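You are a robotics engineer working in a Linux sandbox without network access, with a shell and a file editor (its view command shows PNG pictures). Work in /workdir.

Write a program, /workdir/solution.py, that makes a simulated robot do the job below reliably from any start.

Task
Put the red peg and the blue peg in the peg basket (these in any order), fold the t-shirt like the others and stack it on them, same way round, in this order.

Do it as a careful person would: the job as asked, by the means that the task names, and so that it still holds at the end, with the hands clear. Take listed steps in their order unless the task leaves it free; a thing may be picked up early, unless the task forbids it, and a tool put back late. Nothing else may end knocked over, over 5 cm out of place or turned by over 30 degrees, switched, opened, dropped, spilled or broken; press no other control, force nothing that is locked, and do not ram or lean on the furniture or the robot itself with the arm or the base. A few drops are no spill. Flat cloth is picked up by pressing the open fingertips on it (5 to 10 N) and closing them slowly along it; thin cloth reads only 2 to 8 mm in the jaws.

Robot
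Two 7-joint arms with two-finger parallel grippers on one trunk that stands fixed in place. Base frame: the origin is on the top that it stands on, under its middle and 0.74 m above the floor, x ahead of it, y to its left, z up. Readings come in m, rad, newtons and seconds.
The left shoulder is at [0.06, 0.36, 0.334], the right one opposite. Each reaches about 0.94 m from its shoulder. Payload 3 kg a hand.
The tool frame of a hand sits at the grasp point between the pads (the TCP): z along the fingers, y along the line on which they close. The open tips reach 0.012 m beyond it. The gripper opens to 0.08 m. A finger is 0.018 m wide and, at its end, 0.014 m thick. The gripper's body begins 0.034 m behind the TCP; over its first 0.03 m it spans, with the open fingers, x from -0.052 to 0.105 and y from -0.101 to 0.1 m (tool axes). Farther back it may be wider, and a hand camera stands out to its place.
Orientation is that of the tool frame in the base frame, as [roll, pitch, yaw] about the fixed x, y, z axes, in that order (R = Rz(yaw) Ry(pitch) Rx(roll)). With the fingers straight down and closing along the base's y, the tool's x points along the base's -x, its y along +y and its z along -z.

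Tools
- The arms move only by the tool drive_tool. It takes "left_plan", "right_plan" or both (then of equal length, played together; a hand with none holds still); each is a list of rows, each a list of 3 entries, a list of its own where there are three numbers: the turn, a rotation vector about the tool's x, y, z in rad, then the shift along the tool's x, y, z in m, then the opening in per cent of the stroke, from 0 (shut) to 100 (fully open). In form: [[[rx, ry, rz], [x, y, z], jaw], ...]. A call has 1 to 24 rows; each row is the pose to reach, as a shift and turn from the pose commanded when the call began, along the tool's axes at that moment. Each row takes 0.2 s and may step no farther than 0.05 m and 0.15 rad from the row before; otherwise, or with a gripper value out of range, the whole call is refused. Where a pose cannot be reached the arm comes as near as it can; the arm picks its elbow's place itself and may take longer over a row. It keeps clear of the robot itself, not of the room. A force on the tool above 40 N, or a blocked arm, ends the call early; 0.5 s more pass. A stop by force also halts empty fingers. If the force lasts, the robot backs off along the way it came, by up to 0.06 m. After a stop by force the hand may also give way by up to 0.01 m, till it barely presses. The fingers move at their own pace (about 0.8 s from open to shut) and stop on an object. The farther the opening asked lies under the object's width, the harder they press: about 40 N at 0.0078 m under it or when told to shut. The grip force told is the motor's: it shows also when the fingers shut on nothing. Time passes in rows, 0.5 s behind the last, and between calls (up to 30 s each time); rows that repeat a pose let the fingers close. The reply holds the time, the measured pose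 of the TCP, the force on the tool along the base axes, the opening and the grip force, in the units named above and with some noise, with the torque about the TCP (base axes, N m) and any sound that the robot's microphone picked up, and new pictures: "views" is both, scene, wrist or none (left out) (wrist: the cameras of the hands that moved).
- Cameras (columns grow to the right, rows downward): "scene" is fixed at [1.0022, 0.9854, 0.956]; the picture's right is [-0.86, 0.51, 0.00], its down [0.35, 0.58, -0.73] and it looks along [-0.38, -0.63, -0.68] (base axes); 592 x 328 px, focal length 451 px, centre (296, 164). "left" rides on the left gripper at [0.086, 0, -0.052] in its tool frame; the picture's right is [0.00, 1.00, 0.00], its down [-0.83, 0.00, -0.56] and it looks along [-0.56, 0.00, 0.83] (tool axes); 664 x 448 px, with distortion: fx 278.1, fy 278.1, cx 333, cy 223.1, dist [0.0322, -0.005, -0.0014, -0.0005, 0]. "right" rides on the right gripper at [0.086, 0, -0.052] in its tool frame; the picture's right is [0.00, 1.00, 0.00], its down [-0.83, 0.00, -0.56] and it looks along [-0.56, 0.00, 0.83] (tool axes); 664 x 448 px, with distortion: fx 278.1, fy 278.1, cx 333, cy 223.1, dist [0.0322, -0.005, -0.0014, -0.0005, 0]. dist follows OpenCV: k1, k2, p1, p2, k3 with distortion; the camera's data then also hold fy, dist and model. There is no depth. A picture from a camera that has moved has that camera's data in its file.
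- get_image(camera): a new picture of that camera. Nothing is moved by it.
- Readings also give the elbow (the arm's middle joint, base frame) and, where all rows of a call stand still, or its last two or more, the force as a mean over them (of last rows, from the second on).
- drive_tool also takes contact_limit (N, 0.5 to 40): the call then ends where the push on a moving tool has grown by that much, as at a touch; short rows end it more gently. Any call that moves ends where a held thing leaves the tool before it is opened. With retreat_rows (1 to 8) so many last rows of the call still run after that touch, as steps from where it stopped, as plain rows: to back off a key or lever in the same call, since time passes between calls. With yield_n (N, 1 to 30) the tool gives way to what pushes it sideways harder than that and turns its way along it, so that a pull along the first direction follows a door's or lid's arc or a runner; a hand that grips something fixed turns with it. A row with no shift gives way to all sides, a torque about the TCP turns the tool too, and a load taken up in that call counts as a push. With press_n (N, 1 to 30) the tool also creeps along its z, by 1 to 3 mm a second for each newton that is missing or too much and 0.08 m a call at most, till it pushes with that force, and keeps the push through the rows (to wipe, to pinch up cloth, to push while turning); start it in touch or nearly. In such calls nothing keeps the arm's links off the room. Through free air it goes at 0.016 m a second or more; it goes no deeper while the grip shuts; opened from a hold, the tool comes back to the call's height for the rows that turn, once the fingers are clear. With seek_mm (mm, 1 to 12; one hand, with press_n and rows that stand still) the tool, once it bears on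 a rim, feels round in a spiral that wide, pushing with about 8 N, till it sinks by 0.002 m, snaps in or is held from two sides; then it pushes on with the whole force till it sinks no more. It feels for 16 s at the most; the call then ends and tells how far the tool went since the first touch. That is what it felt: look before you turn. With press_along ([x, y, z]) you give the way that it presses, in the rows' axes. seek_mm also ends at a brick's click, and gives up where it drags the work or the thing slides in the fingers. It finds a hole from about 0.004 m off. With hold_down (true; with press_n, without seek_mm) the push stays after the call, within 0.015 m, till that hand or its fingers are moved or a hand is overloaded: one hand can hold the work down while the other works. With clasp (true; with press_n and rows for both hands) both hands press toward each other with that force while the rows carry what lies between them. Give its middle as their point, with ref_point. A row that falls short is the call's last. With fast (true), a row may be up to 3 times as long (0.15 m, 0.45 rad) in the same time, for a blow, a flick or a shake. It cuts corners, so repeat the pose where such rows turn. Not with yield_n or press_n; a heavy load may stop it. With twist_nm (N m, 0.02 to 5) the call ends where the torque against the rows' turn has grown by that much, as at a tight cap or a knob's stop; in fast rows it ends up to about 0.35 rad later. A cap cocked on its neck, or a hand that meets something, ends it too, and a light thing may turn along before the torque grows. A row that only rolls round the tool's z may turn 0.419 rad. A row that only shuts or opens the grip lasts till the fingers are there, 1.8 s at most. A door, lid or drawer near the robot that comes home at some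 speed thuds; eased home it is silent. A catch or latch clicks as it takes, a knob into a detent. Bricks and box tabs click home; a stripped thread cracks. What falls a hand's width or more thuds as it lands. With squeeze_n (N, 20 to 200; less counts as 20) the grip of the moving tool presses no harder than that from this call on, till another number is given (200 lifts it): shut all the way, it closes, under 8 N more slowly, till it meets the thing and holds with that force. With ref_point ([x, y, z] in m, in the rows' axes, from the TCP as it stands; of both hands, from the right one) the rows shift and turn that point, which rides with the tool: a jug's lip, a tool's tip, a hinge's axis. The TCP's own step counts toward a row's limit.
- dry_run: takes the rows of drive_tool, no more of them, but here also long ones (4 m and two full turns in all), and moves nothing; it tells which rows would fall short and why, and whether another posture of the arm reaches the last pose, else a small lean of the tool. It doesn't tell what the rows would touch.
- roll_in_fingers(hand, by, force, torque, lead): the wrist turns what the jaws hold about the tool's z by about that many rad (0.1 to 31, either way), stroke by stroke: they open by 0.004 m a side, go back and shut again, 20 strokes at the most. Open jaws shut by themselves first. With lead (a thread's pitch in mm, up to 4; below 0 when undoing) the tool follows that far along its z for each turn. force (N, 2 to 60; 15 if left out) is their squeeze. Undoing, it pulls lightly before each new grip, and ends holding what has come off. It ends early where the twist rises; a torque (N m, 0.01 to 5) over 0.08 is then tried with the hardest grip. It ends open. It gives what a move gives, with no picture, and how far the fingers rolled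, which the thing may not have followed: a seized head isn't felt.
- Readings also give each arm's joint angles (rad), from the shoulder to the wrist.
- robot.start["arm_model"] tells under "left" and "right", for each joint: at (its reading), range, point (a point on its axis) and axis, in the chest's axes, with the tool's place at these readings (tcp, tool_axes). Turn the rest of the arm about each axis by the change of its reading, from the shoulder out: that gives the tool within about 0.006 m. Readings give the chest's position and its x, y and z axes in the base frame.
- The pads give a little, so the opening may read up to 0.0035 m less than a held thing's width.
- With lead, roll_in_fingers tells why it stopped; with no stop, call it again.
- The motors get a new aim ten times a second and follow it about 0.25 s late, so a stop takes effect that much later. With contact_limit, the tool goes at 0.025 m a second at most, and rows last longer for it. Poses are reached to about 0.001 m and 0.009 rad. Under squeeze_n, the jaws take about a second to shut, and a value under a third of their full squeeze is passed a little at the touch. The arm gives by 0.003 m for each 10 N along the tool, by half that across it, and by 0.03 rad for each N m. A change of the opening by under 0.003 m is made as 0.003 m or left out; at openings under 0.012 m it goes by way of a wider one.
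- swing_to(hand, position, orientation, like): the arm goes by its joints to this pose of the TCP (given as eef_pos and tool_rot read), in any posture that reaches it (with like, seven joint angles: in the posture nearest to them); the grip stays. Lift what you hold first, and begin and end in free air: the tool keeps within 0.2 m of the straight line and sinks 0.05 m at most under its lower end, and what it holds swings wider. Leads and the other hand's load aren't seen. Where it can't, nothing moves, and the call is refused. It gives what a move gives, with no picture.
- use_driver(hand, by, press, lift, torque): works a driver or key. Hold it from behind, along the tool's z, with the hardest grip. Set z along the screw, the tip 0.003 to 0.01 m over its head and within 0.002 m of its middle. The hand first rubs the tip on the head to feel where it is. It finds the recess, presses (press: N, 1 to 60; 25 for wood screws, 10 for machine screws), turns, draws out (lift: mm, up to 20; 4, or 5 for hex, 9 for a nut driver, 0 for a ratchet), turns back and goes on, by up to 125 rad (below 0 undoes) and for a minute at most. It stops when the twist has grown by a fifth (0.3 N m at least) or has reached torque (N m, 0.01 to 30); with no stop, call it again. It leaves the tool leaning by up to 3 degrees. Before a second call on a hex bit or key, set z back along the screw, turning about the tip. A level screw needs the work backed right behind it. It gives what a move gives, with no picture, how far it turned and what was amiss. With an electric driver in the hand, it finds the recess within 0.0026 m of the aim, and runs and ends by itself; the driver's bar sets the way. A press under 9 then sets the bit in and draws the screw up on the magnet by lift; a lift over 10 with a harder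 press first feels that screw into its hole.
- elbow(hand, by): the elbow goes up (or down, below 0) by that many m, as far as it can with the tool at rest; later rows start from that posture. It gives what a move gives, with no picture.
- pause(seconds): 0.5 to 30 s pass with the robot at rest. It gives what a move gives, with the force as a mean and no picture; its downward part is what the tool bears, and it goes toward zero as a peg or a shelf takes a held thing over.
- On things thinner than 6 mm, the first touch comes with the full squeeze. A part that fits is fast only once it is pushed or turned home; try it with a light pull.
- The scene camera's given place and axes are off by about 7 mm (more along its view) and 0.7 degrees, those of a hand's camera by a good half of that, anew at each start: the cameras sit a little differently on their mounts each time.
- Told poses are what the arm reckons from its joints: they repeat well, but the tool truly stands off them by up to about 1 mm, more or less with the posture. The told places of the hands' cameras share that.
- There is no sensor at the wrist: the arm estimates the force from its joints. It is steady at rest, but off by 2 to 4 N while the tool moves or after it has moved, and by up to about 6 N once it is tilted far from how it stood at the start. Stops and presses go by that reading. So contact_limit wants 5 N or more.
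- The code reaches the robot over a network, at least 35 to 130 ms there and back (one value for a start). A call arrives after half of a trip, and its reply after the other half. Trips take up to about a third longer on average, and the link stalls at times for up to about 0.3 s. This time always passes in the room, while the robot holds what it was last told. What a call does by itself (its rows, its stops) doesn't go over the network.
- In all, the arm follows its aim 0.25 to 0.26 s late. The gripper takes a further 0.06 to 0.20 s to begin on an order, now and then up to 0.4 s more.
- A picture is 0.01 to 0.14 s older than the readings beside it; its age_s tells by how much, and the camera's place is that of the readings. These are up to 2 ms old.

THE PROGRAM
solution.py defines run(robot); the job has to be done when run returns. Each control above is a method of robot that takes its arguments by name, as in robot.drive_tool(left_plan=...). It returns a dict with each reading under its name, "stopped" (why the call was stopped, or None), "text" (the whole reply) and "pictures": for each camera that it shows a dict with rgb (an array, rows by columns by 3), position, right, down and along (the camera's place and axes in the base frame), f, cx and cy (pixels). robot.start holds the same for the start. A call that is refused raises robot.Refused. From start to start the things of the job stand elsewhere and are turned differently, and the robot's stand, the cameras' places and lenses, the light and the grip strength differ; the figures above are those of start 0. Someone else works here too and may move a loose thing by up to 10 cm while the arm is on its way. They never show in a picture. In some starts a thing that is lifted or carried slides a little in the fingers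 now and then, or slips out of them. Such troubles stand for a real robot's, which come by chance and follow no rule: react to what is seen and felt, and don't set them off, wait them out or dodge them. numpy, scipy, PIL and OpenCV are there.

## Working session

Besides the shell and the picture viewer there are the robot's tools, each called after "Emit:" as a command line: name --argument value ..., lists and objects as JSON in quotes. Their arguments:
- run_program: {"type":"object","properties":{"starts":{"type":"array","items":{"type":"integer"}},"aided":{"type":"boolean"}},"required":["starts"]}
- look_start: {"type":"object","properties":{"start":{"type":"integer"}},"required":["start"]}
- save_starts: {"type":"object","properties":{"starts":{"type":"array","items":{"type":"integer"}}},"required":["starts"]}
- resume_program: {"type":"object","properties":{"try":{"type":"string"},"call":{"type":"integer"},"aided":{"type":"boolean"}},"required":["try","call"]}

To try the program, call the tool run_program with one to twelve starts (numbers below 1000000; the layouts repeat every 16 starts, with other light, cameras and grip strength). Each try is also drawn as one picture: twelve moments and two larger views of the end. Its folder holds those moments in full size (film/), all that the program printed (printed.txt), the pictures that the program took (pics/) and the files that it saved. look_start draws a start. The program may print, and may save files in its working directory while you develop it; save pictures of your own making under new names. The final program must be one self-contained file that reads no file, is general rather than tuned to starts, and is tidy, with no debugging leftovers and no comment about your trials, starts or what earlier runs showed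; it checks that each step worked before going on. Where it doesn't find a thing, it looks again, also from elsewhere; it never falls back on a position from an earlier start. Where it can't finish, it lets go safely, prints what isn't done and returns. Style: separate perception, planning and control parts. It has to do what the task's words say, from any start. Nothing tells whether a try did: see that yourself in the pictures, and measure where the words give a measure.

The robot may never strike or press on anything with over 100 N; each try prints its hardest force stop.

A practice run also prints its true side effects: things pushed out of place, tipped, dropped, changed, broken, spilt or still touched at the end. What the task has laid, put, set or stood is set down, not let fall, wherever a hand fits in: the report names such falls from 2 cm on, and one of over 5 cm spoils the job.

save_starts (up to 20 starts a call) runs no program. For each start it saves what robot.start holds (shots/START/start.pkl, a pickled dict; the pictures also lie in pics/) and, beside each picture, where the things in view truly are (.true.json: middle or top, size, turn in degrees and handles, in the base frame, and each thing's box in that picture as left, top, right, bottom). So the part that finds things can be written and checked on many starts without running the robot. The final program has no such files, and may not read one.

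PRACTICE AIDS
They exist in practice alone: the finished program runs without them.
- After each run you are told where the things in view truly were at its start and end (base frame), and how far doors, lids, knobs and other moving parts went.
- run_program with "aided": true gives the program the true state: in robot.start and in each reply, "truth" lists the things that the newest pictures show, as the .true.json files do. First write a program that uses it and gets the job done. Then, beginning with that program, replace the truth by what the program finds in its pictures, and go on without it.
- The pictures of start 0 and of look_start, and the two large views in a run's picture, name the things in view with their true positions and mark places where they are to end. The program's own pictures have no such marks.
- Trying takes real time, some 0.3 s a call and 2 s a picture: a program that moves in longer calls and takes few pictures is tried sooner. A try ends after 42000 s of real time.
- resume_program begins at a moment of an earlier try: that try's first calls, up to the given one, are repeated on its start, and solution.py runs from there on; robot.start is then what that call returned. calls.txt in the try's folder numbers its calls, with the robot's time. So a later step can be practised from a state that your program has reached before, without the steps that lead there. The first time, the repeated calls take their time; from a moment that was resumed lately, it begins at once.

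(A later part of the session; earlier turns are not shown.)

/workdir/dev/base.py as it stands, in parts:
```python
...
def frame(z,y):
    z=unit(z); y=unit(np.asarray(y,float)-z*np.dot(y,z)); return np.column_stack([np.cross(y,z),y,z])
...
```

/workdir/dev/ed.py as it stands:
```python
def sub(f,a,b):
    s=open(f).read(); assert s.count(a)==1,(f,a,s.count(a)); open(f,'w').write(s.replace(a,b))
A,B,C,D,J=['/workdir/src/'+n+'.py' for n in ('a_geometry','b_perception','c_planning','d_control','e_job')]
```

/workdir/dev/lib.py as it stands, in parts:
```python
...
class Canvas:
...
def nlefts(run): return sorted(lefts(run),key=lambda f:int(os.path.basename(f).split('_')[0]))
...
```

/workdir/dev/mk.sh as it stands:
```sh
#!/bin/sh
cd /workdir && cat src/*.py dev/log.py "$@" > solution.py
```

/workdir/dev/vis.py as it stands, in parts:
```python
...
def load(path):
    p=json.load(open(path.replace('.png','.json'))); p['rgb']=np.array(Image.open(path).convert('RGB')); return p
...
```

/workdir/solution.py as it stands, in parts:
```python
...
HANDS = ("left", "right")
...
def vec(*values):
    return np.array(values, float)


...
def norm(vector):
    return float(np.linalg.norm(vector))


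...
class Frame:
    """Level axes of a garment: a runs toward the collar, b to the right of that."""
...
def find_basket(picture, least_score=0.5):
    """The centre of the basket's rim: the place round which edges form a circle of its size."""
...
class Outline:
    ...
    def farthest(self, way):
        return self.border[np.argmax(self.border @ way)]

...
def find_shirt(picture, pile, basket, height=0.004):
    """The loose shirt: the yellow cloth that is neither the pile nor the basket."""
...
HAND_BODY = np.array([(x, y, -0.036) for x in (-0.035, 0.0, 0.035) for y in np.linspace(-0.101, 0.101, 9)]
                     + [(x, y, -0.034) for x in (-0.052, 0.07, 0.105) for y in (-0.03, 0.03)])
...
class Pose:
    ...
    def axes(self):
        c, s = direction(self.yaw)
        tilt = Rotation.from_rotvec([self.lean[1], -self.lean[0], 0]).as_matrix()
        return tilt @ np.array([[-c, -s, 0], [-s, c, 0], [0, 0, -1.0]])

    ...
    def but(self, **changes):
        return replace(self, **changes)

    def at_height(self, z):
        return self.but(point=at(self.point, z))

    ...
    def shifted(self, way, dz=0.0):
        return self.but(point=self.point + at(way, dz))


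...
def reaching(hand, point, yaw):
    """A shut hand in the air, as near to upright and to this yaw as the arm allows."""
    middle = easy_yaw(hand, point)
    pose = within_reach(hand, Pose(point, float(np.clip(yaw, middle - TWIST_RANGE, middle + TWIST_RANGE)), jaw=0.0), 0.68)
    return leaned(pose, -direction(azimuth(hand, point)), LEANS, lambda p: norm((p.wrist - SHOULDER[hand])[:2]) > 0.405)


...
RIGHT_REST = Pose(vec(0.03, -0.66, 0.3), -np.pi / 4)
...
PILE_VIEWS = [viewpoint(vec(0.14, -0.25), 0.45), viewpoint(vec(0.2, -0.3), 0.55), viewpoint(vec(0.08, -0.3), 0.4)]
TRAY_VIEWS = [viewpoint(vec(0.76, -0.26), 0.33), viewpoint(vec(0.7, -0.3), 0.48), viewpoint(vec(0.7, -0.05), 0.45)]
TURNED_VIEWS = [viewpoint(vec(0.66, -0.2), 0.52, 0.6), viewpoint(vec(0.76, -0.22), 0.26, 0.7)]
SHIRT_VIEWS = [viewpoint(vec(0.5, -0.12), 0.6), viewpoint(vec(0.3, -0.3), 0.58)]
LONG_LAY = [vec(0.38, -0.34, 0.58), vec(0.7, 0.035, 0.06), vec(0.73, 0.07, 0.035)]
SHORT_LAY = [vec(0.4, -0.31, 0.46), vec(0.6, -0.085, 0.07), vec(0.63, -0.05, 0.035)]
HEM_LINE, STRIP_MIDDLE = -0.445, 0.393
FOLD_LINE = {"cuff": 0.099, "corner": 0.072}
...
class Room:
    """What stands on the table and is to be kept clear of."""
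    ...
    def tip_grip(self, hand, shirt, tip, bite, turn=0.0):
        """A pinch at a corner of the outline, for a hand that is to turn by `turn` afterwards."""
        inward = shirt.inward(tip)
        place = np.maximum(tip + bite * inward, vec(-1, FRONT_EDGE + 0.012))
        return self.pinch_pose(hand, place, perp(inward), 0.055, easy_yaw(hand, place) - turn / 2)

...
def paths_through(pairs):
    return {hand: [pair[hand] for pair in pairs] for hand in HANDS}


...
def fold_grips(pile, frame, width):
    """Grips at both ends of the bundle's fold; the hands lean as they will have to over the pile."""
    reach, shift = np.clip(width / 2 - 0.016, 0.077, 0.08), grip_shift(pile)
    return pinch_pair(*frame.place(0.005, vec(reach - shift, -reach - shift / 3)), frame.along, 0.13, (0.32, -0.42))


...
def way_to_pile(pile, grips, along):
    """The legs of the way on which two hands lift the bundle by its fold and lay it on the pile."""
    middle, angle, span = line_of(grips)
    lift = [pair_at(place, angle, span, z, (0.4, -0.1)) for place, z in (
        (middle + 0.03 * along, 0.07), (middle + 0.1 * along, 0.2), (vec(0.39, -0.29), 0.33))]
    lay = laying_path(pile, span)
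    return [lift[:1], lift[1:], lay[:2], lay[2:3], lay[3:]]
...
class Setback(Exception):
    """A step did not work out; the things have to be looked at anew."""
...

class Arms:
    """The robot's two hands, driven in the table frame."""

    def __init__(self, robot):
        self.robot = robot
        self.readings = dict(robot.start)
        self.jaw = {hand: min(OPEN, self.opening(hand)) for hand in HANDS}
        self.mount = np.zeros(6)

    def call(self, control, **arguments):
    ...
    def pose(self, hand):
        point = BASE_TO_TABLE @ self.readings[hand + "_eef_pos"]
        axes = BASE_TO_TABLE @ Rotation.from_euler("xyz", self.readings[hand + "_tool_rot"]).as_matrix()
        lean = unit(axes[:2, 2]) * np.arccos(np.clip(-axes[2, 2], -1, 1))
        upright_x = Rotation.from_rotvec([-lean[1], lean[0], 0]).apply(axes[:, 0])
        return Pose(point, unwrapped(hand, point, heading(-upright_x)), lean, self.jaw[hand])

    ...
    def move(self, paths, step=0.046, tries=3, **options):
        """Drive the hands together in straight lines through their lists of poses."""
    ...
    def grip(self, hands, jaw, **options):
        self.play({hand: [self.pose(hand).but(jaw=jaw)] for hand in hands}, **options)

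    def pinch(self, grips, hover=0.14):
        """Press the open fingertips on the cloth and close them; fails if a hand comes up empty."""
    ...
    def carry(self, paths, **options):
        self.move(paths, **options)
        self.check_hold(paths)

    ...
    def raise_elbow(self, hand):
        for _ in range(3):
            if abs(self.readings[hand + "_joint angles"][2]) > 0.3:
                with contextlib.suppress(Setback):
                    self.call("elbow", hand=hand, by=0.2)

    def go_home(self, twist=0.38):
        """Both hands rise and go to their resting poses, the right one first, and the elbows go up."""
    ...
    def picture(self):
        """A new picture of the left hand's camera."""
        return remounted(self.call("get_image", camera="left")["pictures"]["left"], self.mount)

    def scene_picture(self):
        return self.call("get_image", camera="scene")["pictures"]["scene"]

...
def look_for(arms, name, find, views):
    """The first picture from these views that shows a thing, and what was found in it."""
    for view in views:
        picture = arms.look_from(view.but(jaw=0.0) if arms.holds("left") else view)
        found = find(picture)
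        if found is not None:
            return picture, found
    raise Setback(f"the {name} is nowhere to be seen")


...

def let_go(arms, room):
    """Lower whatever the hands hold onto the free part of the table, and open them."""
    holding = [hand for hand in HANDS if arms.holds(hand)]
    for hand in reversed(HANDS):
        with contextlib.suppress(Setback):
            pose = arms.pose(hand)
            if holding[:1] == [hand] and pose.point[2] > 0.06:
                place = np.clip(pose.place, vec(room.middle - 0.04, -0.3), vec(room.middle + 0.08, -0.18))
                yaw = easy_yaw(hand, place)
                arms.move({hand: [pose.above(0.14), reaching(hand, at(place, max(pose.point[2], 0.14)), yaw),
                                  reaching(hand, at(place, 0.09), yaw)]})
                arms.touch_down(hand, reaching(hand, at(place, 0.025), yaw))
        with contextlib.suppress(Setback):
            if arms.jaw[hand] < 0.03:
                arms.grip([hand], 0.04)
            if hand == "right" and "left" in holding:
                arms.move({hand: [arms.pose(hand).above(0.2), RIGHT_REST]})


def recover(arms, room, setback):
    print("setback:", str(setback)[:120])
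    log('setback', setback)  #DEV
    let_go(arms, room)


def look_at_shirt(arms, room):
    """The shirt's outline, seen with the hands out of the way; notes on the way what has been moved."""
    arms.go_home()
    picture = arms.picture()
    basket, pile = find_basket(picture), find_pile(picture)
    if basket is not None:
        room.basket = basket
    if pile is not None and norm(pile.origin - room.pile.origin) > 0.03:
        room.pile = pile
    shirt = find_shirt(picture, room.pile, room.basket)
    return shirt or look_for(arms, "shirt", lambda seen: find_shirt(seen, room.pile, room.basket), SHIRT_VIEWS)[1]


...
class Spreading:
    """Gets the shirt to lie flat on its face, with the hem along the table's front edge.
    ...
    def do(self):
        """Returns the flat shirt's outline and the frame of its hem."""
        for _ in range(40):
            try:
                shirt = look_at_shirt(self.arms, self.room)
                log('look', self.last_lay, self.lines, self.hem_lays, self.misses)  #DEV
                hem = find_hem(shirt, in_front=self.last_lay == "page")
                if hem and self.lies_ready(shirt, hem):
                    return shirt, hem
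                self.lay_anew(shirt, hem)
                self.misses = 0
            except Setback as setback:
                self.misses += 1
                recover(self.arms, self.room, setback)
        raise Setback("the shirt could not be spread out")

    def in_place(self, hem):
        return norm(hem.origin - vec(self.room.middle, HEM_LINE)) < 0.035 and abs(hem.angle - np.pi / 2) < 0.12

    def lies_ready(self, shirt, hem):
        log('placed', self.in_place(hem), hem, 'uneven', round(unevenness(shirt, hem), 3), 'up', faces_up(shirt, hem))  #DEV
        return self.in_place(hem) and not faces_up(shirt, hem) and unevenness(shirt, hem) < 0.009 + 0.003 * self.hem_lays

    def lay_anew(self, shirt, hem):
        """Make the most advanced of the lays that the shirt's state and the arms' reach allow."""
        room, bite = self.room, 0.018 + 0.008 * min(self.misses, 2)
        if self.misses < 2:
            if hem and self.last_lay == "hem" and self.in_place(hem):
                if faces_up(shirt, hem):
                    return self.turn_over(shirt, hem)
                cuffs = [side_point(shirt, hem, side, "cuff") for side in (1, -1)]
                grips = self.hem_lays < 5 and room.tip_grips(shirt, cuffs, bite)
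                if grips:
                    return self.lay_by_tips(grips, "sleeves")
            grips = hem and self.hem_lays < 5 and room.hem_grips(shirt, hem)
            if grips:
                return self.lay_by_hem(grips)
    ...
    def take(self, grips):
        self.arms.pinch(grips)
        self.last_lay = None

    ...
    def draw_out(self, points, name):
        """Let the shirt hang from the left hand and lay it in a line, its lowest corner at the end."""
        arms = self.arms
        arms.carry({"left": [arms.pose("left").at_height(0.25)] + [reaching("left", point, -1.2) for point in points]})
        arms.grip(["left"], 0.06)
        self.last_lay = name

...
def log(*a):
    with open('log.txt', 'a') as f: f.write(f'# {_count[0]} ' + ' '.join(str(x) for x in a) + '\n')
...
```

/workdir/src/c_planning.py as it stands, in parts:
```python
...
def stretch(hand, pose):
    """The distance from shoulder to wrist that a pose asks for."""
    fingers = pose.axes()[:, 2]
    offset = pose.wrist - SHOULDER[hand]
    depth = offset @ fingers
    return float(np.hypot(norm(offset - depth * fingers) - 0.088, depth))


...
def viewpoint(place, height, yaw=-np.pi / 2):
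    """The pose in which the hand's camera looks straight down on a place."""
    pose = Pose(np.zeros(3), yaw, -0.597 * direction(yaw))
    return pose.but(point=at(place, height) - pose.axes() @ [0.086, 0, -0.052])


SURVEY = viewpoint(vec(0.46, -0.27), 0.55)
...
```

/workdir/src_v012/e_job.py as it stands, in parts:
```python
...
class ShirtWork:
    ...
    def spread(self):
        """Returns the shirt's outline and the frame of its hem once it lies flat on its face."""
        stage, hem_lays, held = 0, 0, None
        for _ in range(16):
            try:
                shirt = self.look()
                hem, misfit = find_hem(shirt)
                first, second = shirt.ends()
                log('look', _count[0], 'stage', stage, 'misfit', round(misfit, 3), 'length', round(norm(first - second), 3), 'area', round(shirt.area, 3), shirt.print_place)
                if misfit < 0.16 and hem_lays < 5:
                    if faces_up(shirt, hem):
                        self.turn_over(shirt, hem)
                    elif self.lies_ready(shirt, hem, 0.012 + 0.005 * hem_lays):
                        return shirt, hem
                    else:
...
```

```bash
cd /workdir && cat > /tmp/e2.py <<'EOF'
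exec(open('dev/ed.py').read())
sub(D,'''class Arms:
''','''class NotSeen(Setback):
    """A thing shows in none of the views that were tried."""


class Arms:
''')
sub(J,'raise Setback(f"the {name} is nowhere to be seen")','raise NotSeen(f"the {name} is nowhere to be seen")')
sub(C,"HEM_LINE, STRIP_MIDDLE =","FETCH_BACK = [vec(0.2, -0.62, 0.56), vec(0.45, -0.12, 0.55), vec(0.33, -0.42, 0.04)]\nHEM_LINE, STRIP_MIDDLE =")
sub(J,'''def let_go(arms, room):''','''def look_for_shirt(arms, room):
    return look_for(arms, "shirt", lambda picture: find_shirt(picture, room.pile, room.basket), SHIRT_VIEWS)


def let_go(arms, room):''')
sub(J,'''    shirt = find_shirt(picture, room.pile, room.basket)
    return shirt or look_for(arms, "shirt", lambda seen: find_shirt(seen, room.pile, room.basket), SHIRT_VIEWS)[1]
''','''    return find_shirt(picture, room.pile, room.basket) or look_for_shirt(arms, room)[1]
''')
sub(J,'''                self.misses += 1
                recover(self.arms, self.room, setback)
        raise Setback("the shirt could not be spread out")
''','''                self.misses += 1
                recover(self.arms, self.room, setback)
                if self.misses > 9:
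                    break
        raise Setback("the shirt could not be spread out")

    def look(self):
        try:
            return look_at_shirt(self.arms, self.room)
        except NotSeen:
            self.unhook()
            return look_at_shirt(self.arms, self.room)

    def unhook(self):
        """A shirt that is not on the table may have caught on the right hand: lay it down and draw that hand off."""
        arms, room = self.arms, self.room
        arms.move({"left": [TRAY_VIEWS[1]]})
        arms.move({"right": [reaching("right", point, RIGHT_REST.yaw) for point in FETCH_BACK]})
        shirt = look_for_shirt(arms, room)[1]
        self.take({"left": room.tip_grip("left", shirt, shirt.farthest(vec(0.3, 1)), 0.03)})
        arms.grip(["right"], 0.04)
        arms.move({"right": [reaching("right", FETCH_BACK[0], RIGHT_REST.yaw).but(jaw=0.04), RIGHT_REST]}, step=0.025)
        self.draw_out(LONG_LAY, "line")
''')
sub(J,'''                shirt = look_at_shirt(self.arms, self.room)
                log('look',''','''                shirt = self.look()
                log('look',''')
EOF
python3 /tmp/e2.py
cat > dev/r9.py <<'EOF'
def qs(arms): return '/'.join(','.join(f"{q:.1f}" for q in arms.readings[h + '_joint angles'][:3]) for h in HANDS)
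PILES = [(.0882,-.246,90.0),(.0817,-.2479,101.2),(.0928,-.2494,86.8),(.079,-.263,84.3),(.102,-.254,73.3),(.0556,-.2506,68.2),(.0354,-.257,63.4),(.09,-.285,92),
         (-.011,-.244,90),(.014,-.258,105),(.1,-.245,99),(.058,-.272,91),(.0846,-.2472,99.5),(.111,-.272,84),(.116,-.269,68),(.1,-.272,104)]
def run(robot):
    arms = Arms(robot); arms.go_home()
    b = find_basket(arms.picture())
    part = int(np.argmin([norm(b - vec(*q)) for q in ((.813, -.203), (.765, -.18), (.751, -.207), (.798, -.166))]))
    for u, v, deg in PILES[part::4]:
      for w in (0.18, 0.195):
        pile = Frame(vec(u, v), np.radians(deg)); frame = Frame(vec(.47, -.245), -1.36)
        grips = fold_grips(pile, frame, w)
        lift, *legs = way_to_pile(pile, grips, frame.along)
        try:
            arms.move({h: [grips[h].at_height(0.14), grips[h].at_height(0.1)] for h in HANDS})
            arms.move(paths_through(legs[0])); arms.raise_elbow('left')
            for leg in legs[1:]:
                t = arms.readings['time_s']
                arms.move(paths_through(leg + leg[-1:]), step=0.027)
            low = min((p.point + HAND_BODY @ p.axes().T)[:, 2].min() for p in legs[3][-1].values())
            note = f"{arms.readings['time_s'] - t:.1f}s {qs(arms)} low {low:.3f} lean {leg[-1]['left'].lean.round(2)}" + ' SHORT' * ('short' in arms.readings['text'])
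            arms.move({h: [arms.pose(h).shifted(-0.015 * pile.along, 0.05)] for h in HANDS})
        except Setback as s:
            note = f'FAIL {qs(arms)} ' + ' '.join(l[55:] for l in arms.readings['text'].split('\n') if 'short' in l)
        print(part, u, v, deg, w, note)
        arms.go_home()
EOF
sh dev/mk.sh dev/r9.py; python3 -m py_compile solution.py
```

```text
(no output)
```

Emit:
run_program --starts '[2,1,5,15]' --aided true

```text
start 2: the program ran to its end; ended at 222 s after 93 calls; force stops 0; side effects: tee pile was pushed out of place; picture: runs/066_start2/film.png
truly, at the start (base frame, m): red peg middle [0.81, 0.317, 0.018], turned 45.0 degrees; peg basket top [0.721, 0.433, 0.015], turned -130.0 degrees; blue peg middle [0.849, 0.363, 0.018], turned 54.0 degrees; yellow t-shirt middle [0.473, 0.121, 0.035], its own corners (two of the hem, then the upper outer ends) [[0.419, 0.181, 0.002], [0.486, 0.141, 0.001], [0.415, 0.04, 0.001], [0.482, 0.215, 0.003]], the middle of its top edge [0.5, 0.019, 0.002], 17% lying open; peg basket middle [0.721, 0.433, 0.033], turned -130.0 degrees
truly, at the end (base frame, m): red peg middle [0.81, 0.317, 0.018], turned 45.0 degrees; peg basket top [0.721, 0.433, 0.015], turned -130.0 degrees; blue peg middle [0.849, 0.363, 0.018], turned 54.0 degrees; yellow t-shirt middle [0.473, 0.121, 0.033], its own corners (two of the hem, then the upper outer ends) [[0.419, 0.181, 0.002], [0.486, 0.141, 0.001], [0.415, 0.04, 0.001], [0.482, 0.215, 0.003]], the middle of its top edge [0.5, 0.019, 0.002], 17% lying open; folded yellow t-shirt middle [0.293, -0.14, 0.041], turned 38.0 degrees
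0 0.0882 -0.246 90.0 0.18 4.6s 0.3,0.9,0.7/0.5,-0.0,-0.2 low 0.034 lean [-0.33  0.6 ]
0 0.0882 -0.246 90.0 0.195 4.6s 0.4,0.9,0.7/0.3,-0.0,-0.0 low 0.035 lean [-0.3  0.6]
0 0.102 -0.254 73.3 0.18 4.7s 0.4,1.1,0.7/0.2,0.0,0.1 low 0.026 lean [-0.37  0.74]
0 0.102 -0.254 73.3 0.195 4.8s 0.4,1.1,0.7/0.1,0.0,0.3 low 0.026 lean [-0.36  0.73]
0 -0.011 -0.244 90 0.18 4.3s 0.4,0.9,0.6/0.0,-0.0,0.2 low 0.013 lean [-0.75  0.5 ]
0 -0.011 -0.244 90 0.195 4.1s 0.4,0.8,0.6/0.0,-0.0,0.3 low 0.015 lean [-0.76  0.4 ]
0 0.0846 -0.2472 99.5 0.18 4.4s 0.3,0.9,0.7/0.0,0.0,0.3 low 0.034 lean [-0.42  0.54]
0 0.0846 -0.2472 99.5 0.195 4.4s 0.3,0.9,0.7/-0.1,0.0,0.4 low 0.035 lean [-0.39  0.54]

start 1: the program ran to its end; ended at 219 s after 91 calls; force stops 0; side effects: none; picture: runs/066_start1/film.png
truly, at the start (base frame, m): red peg middle [0.77, 0.308, 0.018], turned 51.0 degrees; peg basket top [0.67, 0.414, 0.015], turned -125.0 degrees; blue peg middle [0.804, 0.357, 0.018], turned 60.0 degrees; yellow t-shirt middle [0.473, 0.121, 0.035], its own corners (two of the hem, then the upper outer ends) [[0.419, 0.181, 0.002], [0.486, 0.141, 0.001], [0.415, 0.04, 0.001], [0.482, 0.216, 0.003]], the middle of its top edge [0.5, 0.019, 0.002], 17% lying open; peg basket middle [0.67, 0.414, 0.033], turned -125.0 degrees
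truly, at the end (base frame, m): red peg middle [0.77, 0.308, 0.018], turned 51.0 degrees; peg basket top [0.67, 0.414, 0.015], turned -125.0 degrees; blue peg middle [0.804, 0.357, 0.018], turned 60.0 degrees; yellow t-shirt middle [0.475, 0.12, 0.032], its own corners (two of the hem, then the upper outer ends) [[0.419, 0.181, 0.002], [0.486, 0.14, 0.001], [0.415, 0.04, 0.001], [0.482, 0.215, 0.003]], the middle of its top edge [0.5, 0.019, 0.002], 17% lying open
1 0.0817 -0.2479 101.2 0.18 4.4s 0.3,0.9,0.7/0.5,0.0,-0.1 low 0.034 lean [-0.44  0.53]
1 0.0817 -0.2479 101.2 0.195 4.4s 0.3,0.8,0.7/0.4,0.1,-0.0 low 0.035 lean [-0.41  0.53]
1 0.0556 -0.2506 68.2 0.18 4.3s 0.5,1.2,0.7/0.3,0.0,0.0 low 0.013 lean [-0.5   0.74]
1 0.0556 -0.2506 68.2 0.195 4.4s 0.6,1.2,0.7/0.3,0.0,-0.0 low 0.015 lean [-0.42  0.81]
1 0.014 -0.258 105 0.18 3.9s 0.4,0.7,0.6/0.3,-0.1,0.0 low 0.042 lean [-0.5   0.38]
1 0.014 -0.258 105 0.195 3.8s 0.4,0.7,0.6/0.2,-0.0,0.1 low 0.043 lean [-0.49  0.39]
1 0.111 -0.272 84 0.18 4.4s 0.4,0.9,0.6/-0.0,-0.0,0.3 low 0.045 lean [-0.27  0.53]
1 0.111 -0.272 84 0.195 4.6s 0.3,0.9,0.7/-0.3,-0.0,0.7 low 0.054 lean [-0.31  0.43]

start 5: the program ran to its end; ended at 232 s after 95 calls; force stops 0; side effects: none; picture: runs/066_start5/film.png
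truly, at the start (base frame, m): red peg middle [0.794, 0.296, 0.018], turned 59.0 degrees; peg basket top [0.679, 0.386, 0.015], turned -116.0 degrees; blue peg middle [0.82, 0.35, 0.018], turned 68.0 degrees; yellow t-shirt middle [0.473, 0.121, 0.035], its own corners (two of the hem, then the upper outer ends) [[0.419, 0.181, 0.002], [0.486, 0.141, 0.001], [0.415, 0.04, 0.001], [0.482, 0.216, 0.003]], the middle of its top edge [0.5, 0.019, 0.002], 17% lying open; peg basket middle [0.679, 0.386, 0.033], turned -116.0 degrees; peg board middle [0.74, 0.356, 0.005], turned 64.0 degrees
truly, at the end (base frame, m): red peg middle [0.794, 0.296, 0.018], turned 59.0 degrees; peg basket top [0.679, 0.386, 0.015], turned -116.0 degrees; blue peg middle [0.82, 0.35, 0.018], turned 68.0 degrees; yellow t-shirt middle [0.473, 0.121, 0.033], its own corners (two of the hem, then the upper outer ends) [[0.419, 0.181, 0.002], [0.486, 0.141, 0.001], [0.415, 0.04, 0.001], [0.482, 0.216, 0.003]], the middle of its top edge [0.5, 0.019, 0.002], 17% lying open
2 0.0928 -0.2494 86.8 0.18 4.7s 0.4,1.0,0.7/0.5,-0.0,-0.1 low 0.034 lean [-0.31  0.62]
2 0.0928 -0.2494 86.8 0.195 4.5s 0.4,0.9,0.6/0.3,-0.0,0.0 low 0.034 lean [-0.3   0.62]
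2 0.0354 -0.257 63.4 0.18 4.9s 0.6,1.3,0.7/0.1,0.1,0.1 low 0.007 lean [-0.5   0.81]
2 0.0354 -0.257 63.4 0.195 4.6s 0.6,1.3,0.7/0.1,0.1,0.1 low 0.008 lean [-0.5   0.81]
2 0.1 -0.245 99 0.18 4.5s 0.2,0.8,0.7/0.2,0.0,0.2 low 0.045 lean [-0.4   0.44]
2 0.1 -0.245 99 0.195 4.5s 0.2,0.8,0.7/-0.0,0.0,0.4 low 0.046 lean [-0.37  0.45]
2 0.116 -0.269 68 0.18 4.8s 0.4,1.1,0.7/-0.3,-0.0,0.7 low 0.029 lean [-0.41  0.6 ]
2 0.116 -0.269 68 0.195 4.8s 0.4,1.1,0.7/0.2,-0.0,0.2 low 0.030 lean [-0.4   0.59]

start 15: the program ran to its end; ended at 227 s after 88 calls; force stops 0; side effects: none; picture: runs/066_start15/film.png
truly, at the start (base frame, m): red peg middle [0.784, 0.344, 0.018], turned 52.0 degrees; peg basket top [0.682, 0.448, 0.015], turned -124.0 degrees; blue peg middle [0.818, 0.394, 0.018], turned 61.0 degrees; yellow t-shirt middle [0.473, 0.121, 0.035], its own corners (two of the hem, then the upper outer ends) [[0.419, 0.181, 0.002], [0.486, 0.141, 0.001], [0.415, 0.04, 0.001], [0.482, 0.216, 0.003]], the middle of its top edge [0.5, 0.019, 0.002], 17% lying open; peg basket middle [0.682, 0.448, 0.033], turned -124.0 degrees
truly, at the end (base frame, m): red peg middle [0.784, 0.344, 0.018], turned 52.0 degrees; peg basket top [0.682, 0.448, 0.015], turned -124.0 degrees; blue peg middle [0.818, 0.394, 0.018], turned 61.0 degrees; yellow t-shirt middle [0.473, 0.121, 0.033], its own corners (two of the hem, then the upper outer ends) [[0.419, 0.181, 0.002], [0.486, 0.141, 0.001], [0.415, 0.04, 0.001], [0.482, 0.216, 0.003]], the middle of its top edge [0.5, 0.019, 0.002], 17% lying open
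3 0.079 -0.263 84.3 0.18 4.5s 0.4,1.0,0.6/0.5,-0.0,-0.3 low 0.031 lean [-0.36  0.64]
3 0.079 -0.263 84.3 0.195 4.7s 0.4,1.0,0.6/0.4,-0.0,-0.2 low 0.032 lean [-0.33  0.64]
3 0.09 -0.285 92 0.18 4.5s 0.4,0.9,0.6/0.2,-0.0,0.1 low 0.055 lean [-0.34  0.39]
3 0.09 -0.285 92 0.195 4.5s 0.4,0.9,0.6/0.1,0.0,0.2 low 0.046 lean [-0.31  0.49]
3 0.058 -0.272 91 0.18 4.4s 0.4,0.9,0.6/-0.0,-0.0,0.3 low 0.041 lean [-0.43  0.49]
3 0.058 -0.272 91 0.195 4.4s 0.4,0.9,0.6/-0.1,-0.0,0.4 low 0.041 lean [-0.42  0.49]
3 0.1 -0.272 104 0.18 4.2s 0.2,0.8,0.7/-0.3,0.1,0.7 low 0.055 lean [-0.41  0.31]
3 0.1 -0.272 104 0.195 4.5s 0.2,0.8,0.7/0.2,0.1,0.1 low 0.046 lean [-0.41  0.41]
```

```bash
cd /workdir && sed -n 478,486p runs/063_start640002/calls.txt | cut -c1-160; python3 - <<'EOF'
import pickle
v=pickle.load(open('/workdir/dev/finalruns.pkl','rb'))['063_start640002']
open('/workdir/dev/r10.py','w').write(f'''

def run(robot):
    arms = Arms(robot); arms.mount = np.array({v[0].tolist()})
    room = Room(Frame(np.array({v[1].tolist()}), {float(v[2])}), np.array({v[3].tolist()}))
    sp = Spreading(arms, room)
    _mv = Arms.move
    def mv(self, *a, **k):
        try: _mv(self, *a, **k)
        finally: self.scene_picture()
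    Arms.move = mv
    try:
        shirt = sp.look()
        print('shirt', shirt.area, shirt.centre, sp.last_lay)
    except Setback as s:
        print('setback', type(s).__name__, s)
''')
EOF
sh dev/mk.sh dev/r10.py; python3 -m py_compile solution.py
```

```text
478 1067.8 s drive_tool
479 1069.2 s drive_tool
480 1073.0 s drive_tool
481 1077.3 s drive_tool
482 1077.4 s get_image
483 1079.8 s drive_tool
484 1079.9 s get_image
485 1082.7 s drive_tool
486 1082.8 s get_image
```

Emit:
resume_program --try "063_start640002" --call 482

```text
start 640002: the program ran to its end; ended at 1064 s after 3 calls; force stops 4, the hardest at 54 N; side effects: none; picture: runs/067_start640002/film.png
truly, at the start (base frame, m): red peg middle [0.81, 0.317, 0.018], turned 45.0 degrees; peg basket top [0.721, 0.433, 0.015], turned -130.0 degrees; blue peg middle [0.849, 0.363, 0.018], turned 54.0 degrees; yellow t-shirt middle [0.473, 0.121, 0.035], its own corners (two of the hem, then the upper outer ends) [[0.419, 0.181, 0.002], [0.486, 0.141, 0.001], [0.415, 0.04, 0.001], [0.482, 0.216, 0.003]], the middle of its top edge [0.5, 0.019, 0.002], 17% lying open; folded yellow t-shirt middle [0.243, -0.107, 0.041], turned 43.0 degrees
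truly, at the end (base frame, m): red peg middle [0.728, 0.441, 0.023], turned 47.0 degrees; peg basket top [0.721, 0.433, 0.015], turned -130.0 degrees; blue peg middle [0.714, 0.423, 0.023], turned 48.0 degrees; yellow t-shirt middle [0.517, 0.367, 0.017], its own corners (two of the hem, then the upper outer ends) [[0.442, 0.329, 0.002], [0.391, 0.495, 0.011], [0.547, 0.329, 0.02], [0.572, 0.181, 0.005]], the middle of its top edge [0.476, 0.248, 0.003], 35% lying open
shirt 0.057971999999999996 [ 0.62461878 -0.11722928] None
```

```bash
cd /workdir; ls runs/067_start640002 runs/067_start640002/pics | head -30; ls runs/063_start640002/film; tail -3 runs/067_start640002/calls.txt
```

```text
runs/067_start640002:
calls.txt
film
film.png
log.txt
pics
printed.txt
solution.py

runs/067_start640002/pics:
540_left.json
540_left.png
542_scene.json
542_scene.png
543_left.json
543_left.png
00_0s.png
01_53s.png
02_105s.png
03_167s.png
04_271s.png
05_415s.png
06_625s.png
07_774s.png
08_910s.png
09_1120s.png
10_1380s.png
11_1664s.png
483 1063.4 s drive_tool
484 1063.5 s get_image
485 1063.5 s get_image
```

View /workdir/runs/063_start640002/film.png

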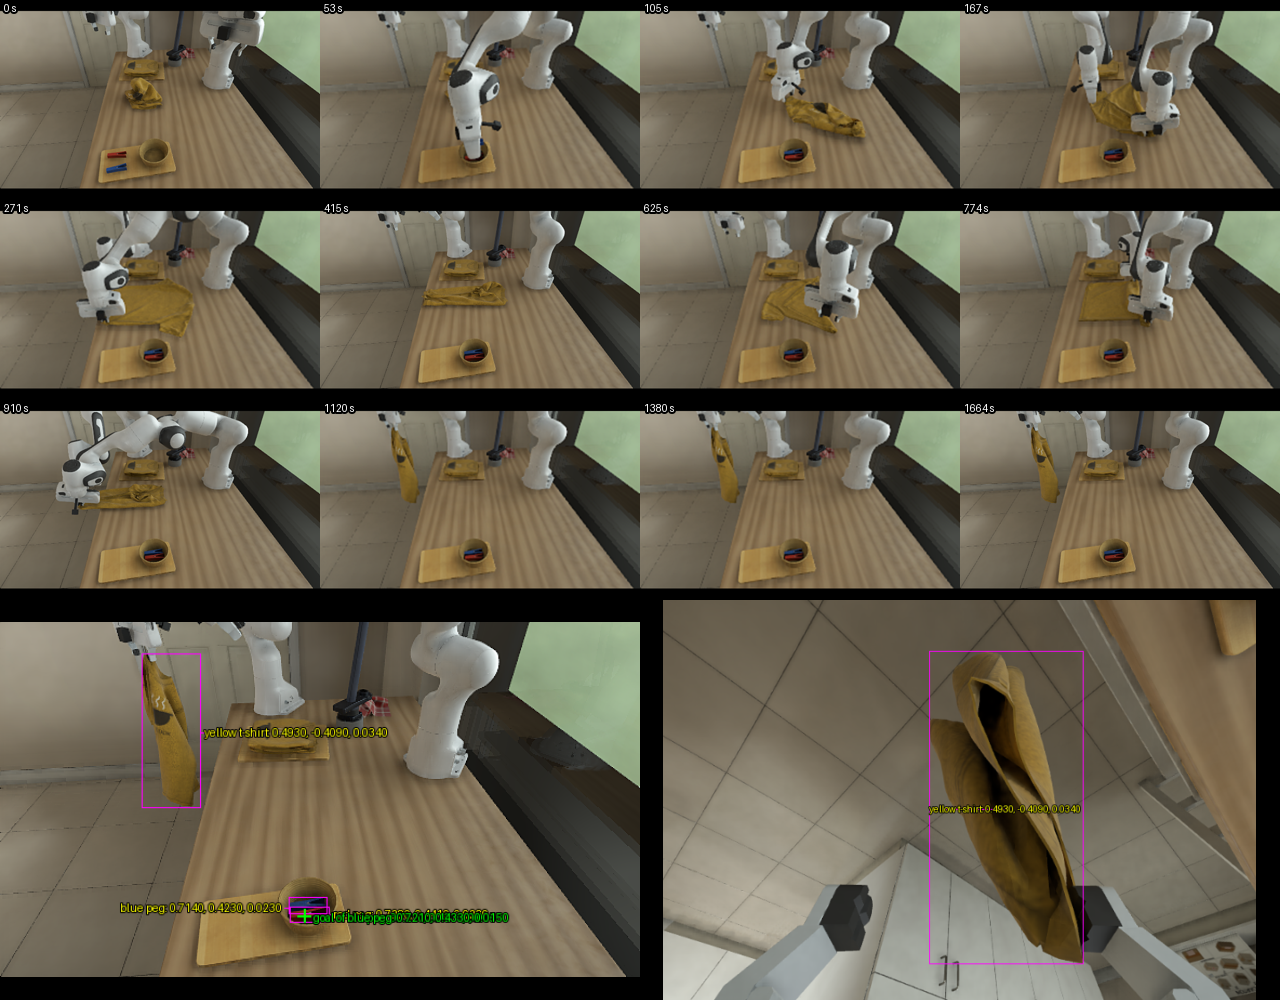

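```bash
cd /workdir && python3 - <<'EOF'
s=open('dev/r10.py').read()
s=s.replace('''    try:
        shirt = sp.look()
''','''    try:
        shirt = sp.look()
        arms.pinch({'right': room.tip_grip('right', shirt, shirt.farthest(vec(-1, -0.3)), 0.02)})
        arms.carry({'right': [reaching('right', p, -np.pi / 4) for p in (vec(0.42, -0.25, 0.2), vec(0.36, -0.3, 0.58), vec(0.15, -0.64, 0.56))] + [RIGHT_REST.but(jaw=0.0)]})
        sp.unhook()
        shirt = sp.look()
''')
open('dev/r10.py','w').write(s)
EOF
sh dev/mk.sh dev/r10.py; python3 -m py_compile solution.py
```

```text
(no output)
```

Emit:
resume_program --try "063_start640002" --call 482

```text
start 640002: the program ran to its end; ended at 1070 s after 9 calls; force stops 0; side effects: none; picture: runs/068_start640002/film.png
truly, at the start (base frame, m): red peg middle [0.81, 0.317, 0.018], turned 45.0 degrees; peg basket top [0.721, 0.433, 0.015], turned -130.0 degrees; blue peg middle [0.849, 0.363, 0.018], turned 54.0 degrees; yellow t-shirt middle [0.473, 0.121, 0.035], its own corners (two of the hem, then the upper outer ends) [[0.419, 0.181, 0.002], [0.486, 0.141, 0.001], [0.415, 0.04, 0.001], [0.482, 0.216, 0.003]], the middle of its top edge [0.5, 0.019, 0.002], 17% lying open; folded yellow t-shirt middle [0.243, -0.107, 0.041], turned 43.0 degrees
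truly, at the end (base frame, m): red peg middle [0.728, 0.441, 0.023], turned 47.0 degrees; peg basket top [0.721, 0.433, 0.015], turned -130.0 degrees; blue peg middle [0.714, 0.423, 0.023], turned 48.0 degrees; yellow t-shirt middle [0.517, 0.367, 0.017], its own corners (two of the hem, then the upper outer ends) [[0.442, 0.329, 0.002], [0.391, 0.495, 0.011], [0.547, 0.329, 0.02], [0.572, 0.181, 0.005]], the middle of its top edge [0.476, 0.248, 0.003], 35% lying open; folded yellow t-shirt middle [0.243, -0.107, 0.041], turned 43.0 degrees; folded yellow t-shirt middle [0.236, -0.102, 0.02], turned 40.0 degrees; shirt board middle [0.237, -0.105, 0.005], turned 42.0 degrees
setback Crowded a hand fell short of its goal
```

```bash
cd /workdir; cat runs/068_start640002/log.txt | cut -c1-400; cat > /tmp/v.py <<'EOF'
exec(open('/workdir/dev/lib.py').read())
fs=nlefts('068_start640002'); print(fs)
c=Canvas(load(fs[-1]),box=(0.0,1.0,-0.52,0.25)); Image.fromarray(c.im).save('/workdir/view/a.png')
EOF
python3 /tmp/v.py
```

```text
1 drive_tool t=1063.4 l:[0.461,-0.312,0.459] y-1.57 o79.8 F[0,1,-1] q[0.5,0.4,0.1,1.1,-0.2,2.2,-0.3] r:[0.031,-0.66,0.3] y-0.78 o79.8 F[0,1,-1] q[-0.1,-0.3,-0.1,2.5,-0.0,1.0,-0.2]
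2 get_image t=1063.4 l:[0.461,-0.312,0.459] y-1.57 o79.8 F[0,1,-1] q[0.5,0.4,0.1,1.1,-0.2,2.2,-0.3] r:[0.031,-0.66,0.3] y-0.78 o79.8 F[0,1,-1] q[-0.1,-0.3,-0.1,2.5,-0.0,1.0,-0.2] SCENE
3 get_image t=1063.4 l:[0.461,-0.312,0.459] y-1.57 o79.8 F[0,1,-1] q[0.5,0.4,0.1,1.1,-0.2,2.2,-0.3] r:[0.031,-0.66,0.3] y-0.78 o79.8 F[0,1,-1] q[-0.1,-0.3,-0.1,2.5,-0.0,1.0,-0.2]
4 drive_tool t=1067.4 l:[0.46,-0.312,0.459] y-1.57 o79.8 F[1,1,-1] q[0.5,0.4,0.1,1.1,-0.2,2.2,-0.3] r:[0.365,-0.335,0.185] y-0.13 o55.0 F[0,2,-2] q[0.4,0.3,0.4,2.1,-0.2,0.8,0.2] | right hand out of reach, approached as far as the arm can: row 12 (row 12: the arm would meet the other arm; short by 0.017 m and 0.017 rad)
5 drive_tool t=1069.0 l:[0.46,-0.312,0.459] y-1.57 o79.8 F[1,1,-1] q[0.5,0.4,0.1,1.1,-0.2,2.2,-0.3] r:[0.366,-0.333,0.185] y-0.13 o55.0 F[2,1,-2] q[0.4,0.3,0.4,2.1,-0.2,0.8,0.2] | right hand out of reach, approached as far as the arm can: row 1 (row 1: the arm would meet the other arm; short by 0.017 m and 0.017 rad)
6 drive_tool t=1069.8 l:[0.46,-0.312,0.459] y-1.57 o79.8 F[1,1,-1] q[0.5,0.4,0.1,1.1,-0.2,2.2,-0.3] r:[0.366,-0.333,0.185] y-0.13 o55.0 F[2,1,-2] q[0.4,0.3,0.4,2.1,-0.2,0.8,0.2] | right hand out of reach, approached as far as the arm can: row 1 (row 1: the arm would meet the other arm; short by 0.016 m and 0.017 rad)
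7 get_image t=1069.8 l:[0.46,-0.312,0.459] y-1.57 o79.8 F[1,1,-1] q[0.5,0.4,0.1,1.1,-0.2,2.2,-0.3] r:[0.366,-0.333,0.185] y-0.13 o55.0 F[2,1,-2] q[0.4,0.3,0.4,2.1,-0.2,0.8,0.2] SCENE
8 get_image t=1069.8 l:[0.46,-0.312,0.459] y-1.57 o79.8 F[1,1,-1] q[0.5,0.4,0.1,1.1,-0.2,2.2,-0.3] r:[0.366,-0.333,0.185] y-0.13 o55.0 F[2,1,-2] q[0.4,0.3,0.4,2.1,-0.2,0.8,0.2] SCENE
9 get_image t=1069.8 l:[0.46,-0.312,0.459] y-1.57 o79.8 F[1,1,-1] q[0.5,0.4,0.1,1.1,-0.2,2.2,-0.3] r:[0.366,-0.333,0.185] y-0.13 o55.0 F[2,1,-2] q[0.4,0.3,0.4,2.1,-0.2,0.8,0.2] SCENE
['/workdir/runs/068_start640002/pics/541_left.png', '/workdir/runs/068_start640002/pics/544_left.png']
```

View /workdir/view/a.png

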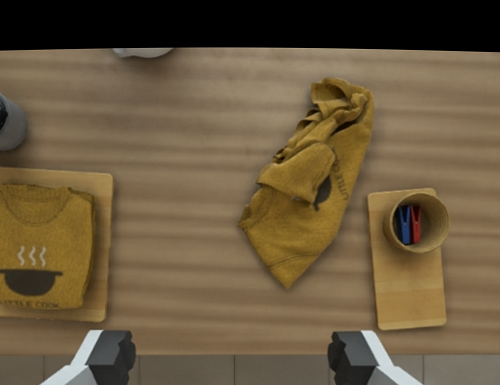

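```bash
cd /workdir && python3 - <<'EOF'
import glob,re
n=0
for f in sorted(glob.glob('runs/0[4-6]*/log.txt')):
    L=open(f).read().split('\n')
    for i,l in enumerate(L):
        if re.match(r'# \d+ side -?1 right',l) and not L[i+1].startswith('#') and not re.match(r'# \d+ side -?1 left cuff .*\(',L[i-1]):
            nxt=[]
            for m in L[i+1:i+14]:
                if 'get_image' in m: break
                nxt.append(m)
            print(f[5:20],l[:70],'| other arm' if any('other arm' in m for m in nxt) else '', '| setback' if any('setback' in m for m in nxt) else '')
EOF
```

```text
045_start77/log # 347 side -1 right corner [ 0.024 -0.175] (np.float64(1.57), array([-  
045_start78/log # 150 side -1 right corner [ 0.027 -0.174] (np.float64(1.6), array([-0  | setback
045_start78/log # 214 side -1 right corner [ 0.028 -0.167] (np.float64(1.66), array([-  
045_start80/log # 333 side -1 right corner [ 0.029 -0.173] (np.float64(1.51), array([-  
045_start83/log # 346 side -1 right corner [ 0.032 -0.172] (np.float64(1.59), array([-  
047_start82/log # 131 side -1 right corner [ 0.031 -0.164] (np.float64(1.59), array([-  
047_start87/log # 80 side -1 right corner [ 0.029 -0.179] (np.float64(1.48), array([0.  
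059_start91/log # 182 side -1 right corner [ 0.032 -0.169] (np.float64(1.61), array([-  | setback
059_start91/log # 194 side -1 right corner [ 0.037 -0.168] (np.float64(1.61), array([-  
059_start93/log # 196 side -1 right corner [ 0.028 -0.177] (np.float64(1.54), array([0  
059_start95/log # 124 side -1 right corner [ 0.03  -0.167] (np.float64(1.58), array([-  
060_start107/lo # 134 side -1 right cuff [ 0.323 -0.221] (np.float64(1.46), array([-0.  
060_start107/lo # 144 side -1 right corner [ 0.032 -0.161] (np.float64(1.58), array([-  
060_start94/log # 131 side -1 right corner [ 0.023 -0.173] (np.float64(1.54), array([0  
061_start106/lo # 331 side -1 right corner [ 0.026 -0.166] (np.float64(1.53), array([0  
061_start108/lo # 388 side -1 right corner [ 0.023 -0.157] (np.float64(1.64), array([-  
```

```bash
cd /workdir && sed -i "s/^        arms.pinch({'right'/        arms.move({'left': [TRAY_VIEWS[1]]}); arms.pinch({'right'/" dev/r10.py; sh dev/mk.sh dev/r10.py; python3 -m py_compile solution.py
```

```text
(no output)
```

Emit:
resume_program --try "063_start640002" --call 482

```text
start 640002: the program ran to its end; ended at 1066 s after 5 calls; force stops 0; side effects: none; picture: runs/069_start640002/film.png
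truly, at the start (base frame, m): red peg middle [0.81, 0.317, 0.018], turned 45.0 degrees; peg basket top [0.721, 0.433, 0.015], turned -130.0 degrees; blue peg middle [0.849, 0.363, 0.018], turned 54.0 degrees; yellow t-shirt middle [0.473, 0.121, 0.035], its own corners (two of the hem, then the upper outer ends) [[0.419, 0.181, 0.002], [0.486, 0.141, 0.001], [0.415, 0.04, 0.001], [0.482, 0.216, 0.003]], the middle of its top edge [0.5, 0.019, 0.002], 17% lying open; folded yellow t-shirt middle [0.243, -0.107, 0.041], turned 43.0 degrees
truly, at the end (base frame, m): red peg middle [0.728, 0.441, 0.023], turned 47.0 degrees; peg basket top [0.721, 0.433, 0.015], turned -130.0 degrees; blue peg middle [0.714, 0.423, 0.023], turned 48.0 degrees; yellow t-shirt middle [0.517, 0.367, 0.017], its own corners (two of the hem, then the upper outer ends) [[0.442, 0.329, 0.002], [0.391, 0.495, 0.011], [0.547, 0.329, 0.02], [0.572, 0.181, 0.005]], the middle of its top edge [0.476, 0.248, 0.003], 35% lying open; peg basket middle [0.721, 0.433, 0.033], turned -130.0 degrees
setback Setback a hand fell short of its goal
```

```bash
cd /workdir; cat runs/069_start640002/log.txt | cut -c1-500; tail -22 solution.py
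```

```text
1 drive_tool t=1063.4 l:[0.461,-0.312,0.459] y-1.57 o79.8 F[0,1,-1] q[0.5,0.4,0.1,1.1,-0.2,2.2,-0.3] r:[0.031,-0.66,0.3] y-0.78 o79.8 F[0,1,-1] q[-0.1,-0.3,-0.1,2.5,-0.0,1.0,-0.2]
2 get_image t=1063.4 l:[0.461,-0.312,0.459] y-1.57 o79.8 F[0,1,-1] q[0.5,0.4,0.1,1.1,-0.2,2.2,-0.3] r:[0.031,-0.66,0.3] y-0.78 o79.8 F[0,1,-1] q[-0.1,-0.3,-0.1,2.5,-0.0,1.0,-0.2] SCENE
3 get_image t=1063.4 l:[0.461,-0.312,0.459] y-1.57 o79.8 F[0,1,-1] q[0.5,0.4,0.1,1.1,-0.2,2.2,-0.3] r:[0.031,-0.66,0.3] y-0.78 o79.8 F[0,1,-1] q[-0.1,-0.3,-0.1,2.5,-0.0,1.0,-0.2]
4 drive_tool t=1065.8 l:[0.62,-0.331,0.412] y-1.57 o79.8 F[1,0,-1] q[0.4,0.9,-0.0,0.5,-0.3,2.3,-0.6] r:[0.031,-0.661,0.3] y-0.78 o79.8 F[0,1,-2] q[-0.1,-0.3,-0.1,2.5,-0.0,1.0,-0.2] | left hand out of reach, approached as far as the arm can: row 5 (row 5: the arm is stretched; short by 0.041 m and 0.0 rad)
5 get_image t=1065.8 l:[0.62,-0.331,0.412] y-1.57 o79.8 F[1,0,-1] q[0.4,0.9,-0.0,0.5,-0.3,2.3,-0.6] r:[0.031,-0.661,0.3] y-0.78 o79.8 F[0,1,-2] q[-0.1,-0.3,-0.1,2.5,-0.0,1.0,-0.2] SCENE
    print(tag, 'z', round(mid[2], 3), 'hem', f(t['own_corners'][0]), f(t['own_corners'][1]), 'neck', f(t['neck']))
    return bool(t['neck'][2] > 0.6 * mid[2])


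def run(robot):
    arms = Arms(robot); arms.mount = np.array([-0.0026058903907704833, 0.001832592696404181, -0.004413953848277374, -0.0036442574910435597, 0.01073535066734187, 0.00010662656682548308])
    room = Room(Frame(np.array([0.08851536643026023, -0.2459999918937683]), 1.5707963267948966), np.array([0.8131350556843974, -0.20305349044831508]))
    sp = Spreading(arms, room)
    _mv = Arms.move
    def mv(self, *a, **k):
        try: _mv(self, *a, **k)
        finally: self.scene_picture()
    Arms.move = mv
    try:
        shirt = sp.look()
        arms.move({'left': [TRAY_VIEWS[1]]}); arms.pinch({'right': room.tip_grip('right', shirt, shirt.farthest(vec(-1, -0.3)), 0.02)})
        arms.carry({'right': [reaching('right', p, -np.pi / 4) for p in (vec(0.42, -0.25, 0.2), vec(0.36, -0.3, 0.58), vec(0.15, -0.64, 0.56))] + [RIGHT_REST.but(jaw=0.0)]})
        sp.unhook()
        shirt = sp.look()
        print('shirt', shirt.area, shirt.centre, sp.last_lay)
    except Setback as s:
        print('setback', type(s).__name__, s)
```

```bash
cd /workdir && cat > /tmp/v.py <<'EOF'
exec(open('/workdir/dev/lib.py').read())
for n in ('PILE_VIEWS','TRAY_VIEWS','TURNED_VIEWS','SHIRT_VIEWS'):
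    print(n,[(round(stretch('left',v),3), v.point.round(2).tolist()) for v in globals()[n]])
print(round(stretch('left',SURVEY),3))
for p,h in (((.66,-.25),.45),((.68,-.22),.45),((.7,-.2),.45),((.64,-.25),.46),((.2,-.28),.53),((.3,-.28),.56)):
    v=viewpoint(vec(*p),h); print(p,h,round(stretch('left',v),3))
EOF
python3 /tmp/v.py
```

```text
PILE_VIEWS [(0.619, [0.14, -0.29, 0.36]), (0.698, [0.2, -0.34, 0.46]), (0.661, [0.08, -0.34, 0.31])]
TRAY_VIEWS [(0.715, [0.76, -0.3, 0.24]), (0.755, [0.7, -0.34, 0.39]), (0.553, [0.7, -0.09, 0.36])]
TURNED_VIEWS [(0.576, [0.69, -0.18, 0.43]), (0.586, [0.79, -0.19, 0.17])]
SHIRT_VIEWS [(0.601, [0.5, -0.16, 0.51]), (0.708, [0.3, -0.34, 0.49])]
0.682
(0.66, -0.25) 0.45 0.686
(0.68, -0.22) 0.45 0.671
(0.7, -0.2) 0.45 0.664
(0.64, -0.25) 0.46 0.681
(0.2, -0.28) 0.53 0.671
(0.3, -0.28) 0.56 0.681
```

```bash
cd /workdir && python3 - <<'EOF'
exec(open('dev/ed.py').read())
sub(C,"viewpoint(vec(0.7, -0.3), 0.48)","viewpoint(vec(0.68, -0.22), 0.45)")
sub(C,"viewpoint(vec(0.3, -0.3), 0.58)","viewpoint(vec(0.3, -0.28), 0.56)")
EOF
sh dev/mk.sh dev/r10.py; python3 -m py_compile solution.py
```

```text
(no output)
```

Emit:
resume_program --try "063_start640002" --call 482

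```text
start 640002: the program ran to its end; ended at 1092 s after 27 calls; force stops 0; side effects: tee is still touched; picture: runs/070_start640002/film.png
truly, at the start (base frame, m): red peg middle [0.81, 0.317, 0.018], turned 45.0 degrees; peg basket top [0.721, 0.433, 0.015], turned -130.0 degrees; blue peg middle [0.849, 0.363, 0.018], turned 54.0 degrees; yellow t-shirt middle [0.473, 0.121, 0.035], its own corners (two of the hem, then the upper outer ends) [[0.419, 0.181, 0.002], [0.486, 0.141, 0.001], [0.415, 0.04, 0.001], [0.482, 0.216, 0.003]], the middle of its top edge [0.5, 0.019, 0.002], 17% lying open; folded yellow t-shirt middle [0.243, -0.107, 0.041], turned 43.0 degrees
truly, at the end (base frame, m): red peg middle [0.728, 0.441, 0.023], turned 47.0 degrees; peg basket top [0.721, 0.433, 0.015], turned -130.0 degrees; blue peg middle [0.714, 0.423, 0.023], turned 48.0 degrees; yellow t-shirt middle [0.472, 0.1, 0.314], its own corners (two of the hem, then the upper outer ends) [[0.448, 0.124, 0.096], [0.531, 0.12, 0.059], [0.422, 0.086, 0.24], [0.423, 0.056, 0.349]], the middle of its top edge [0.444, 0.079, 0.519], 9% lying open; peg basket middle [0.721, 0.433, 0.033], turned -130.0 degrees; peg board middle [0.773, 0.389, 0.005], turned 50.0 degrees
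setback Crowded a hand fell short of its goal
```

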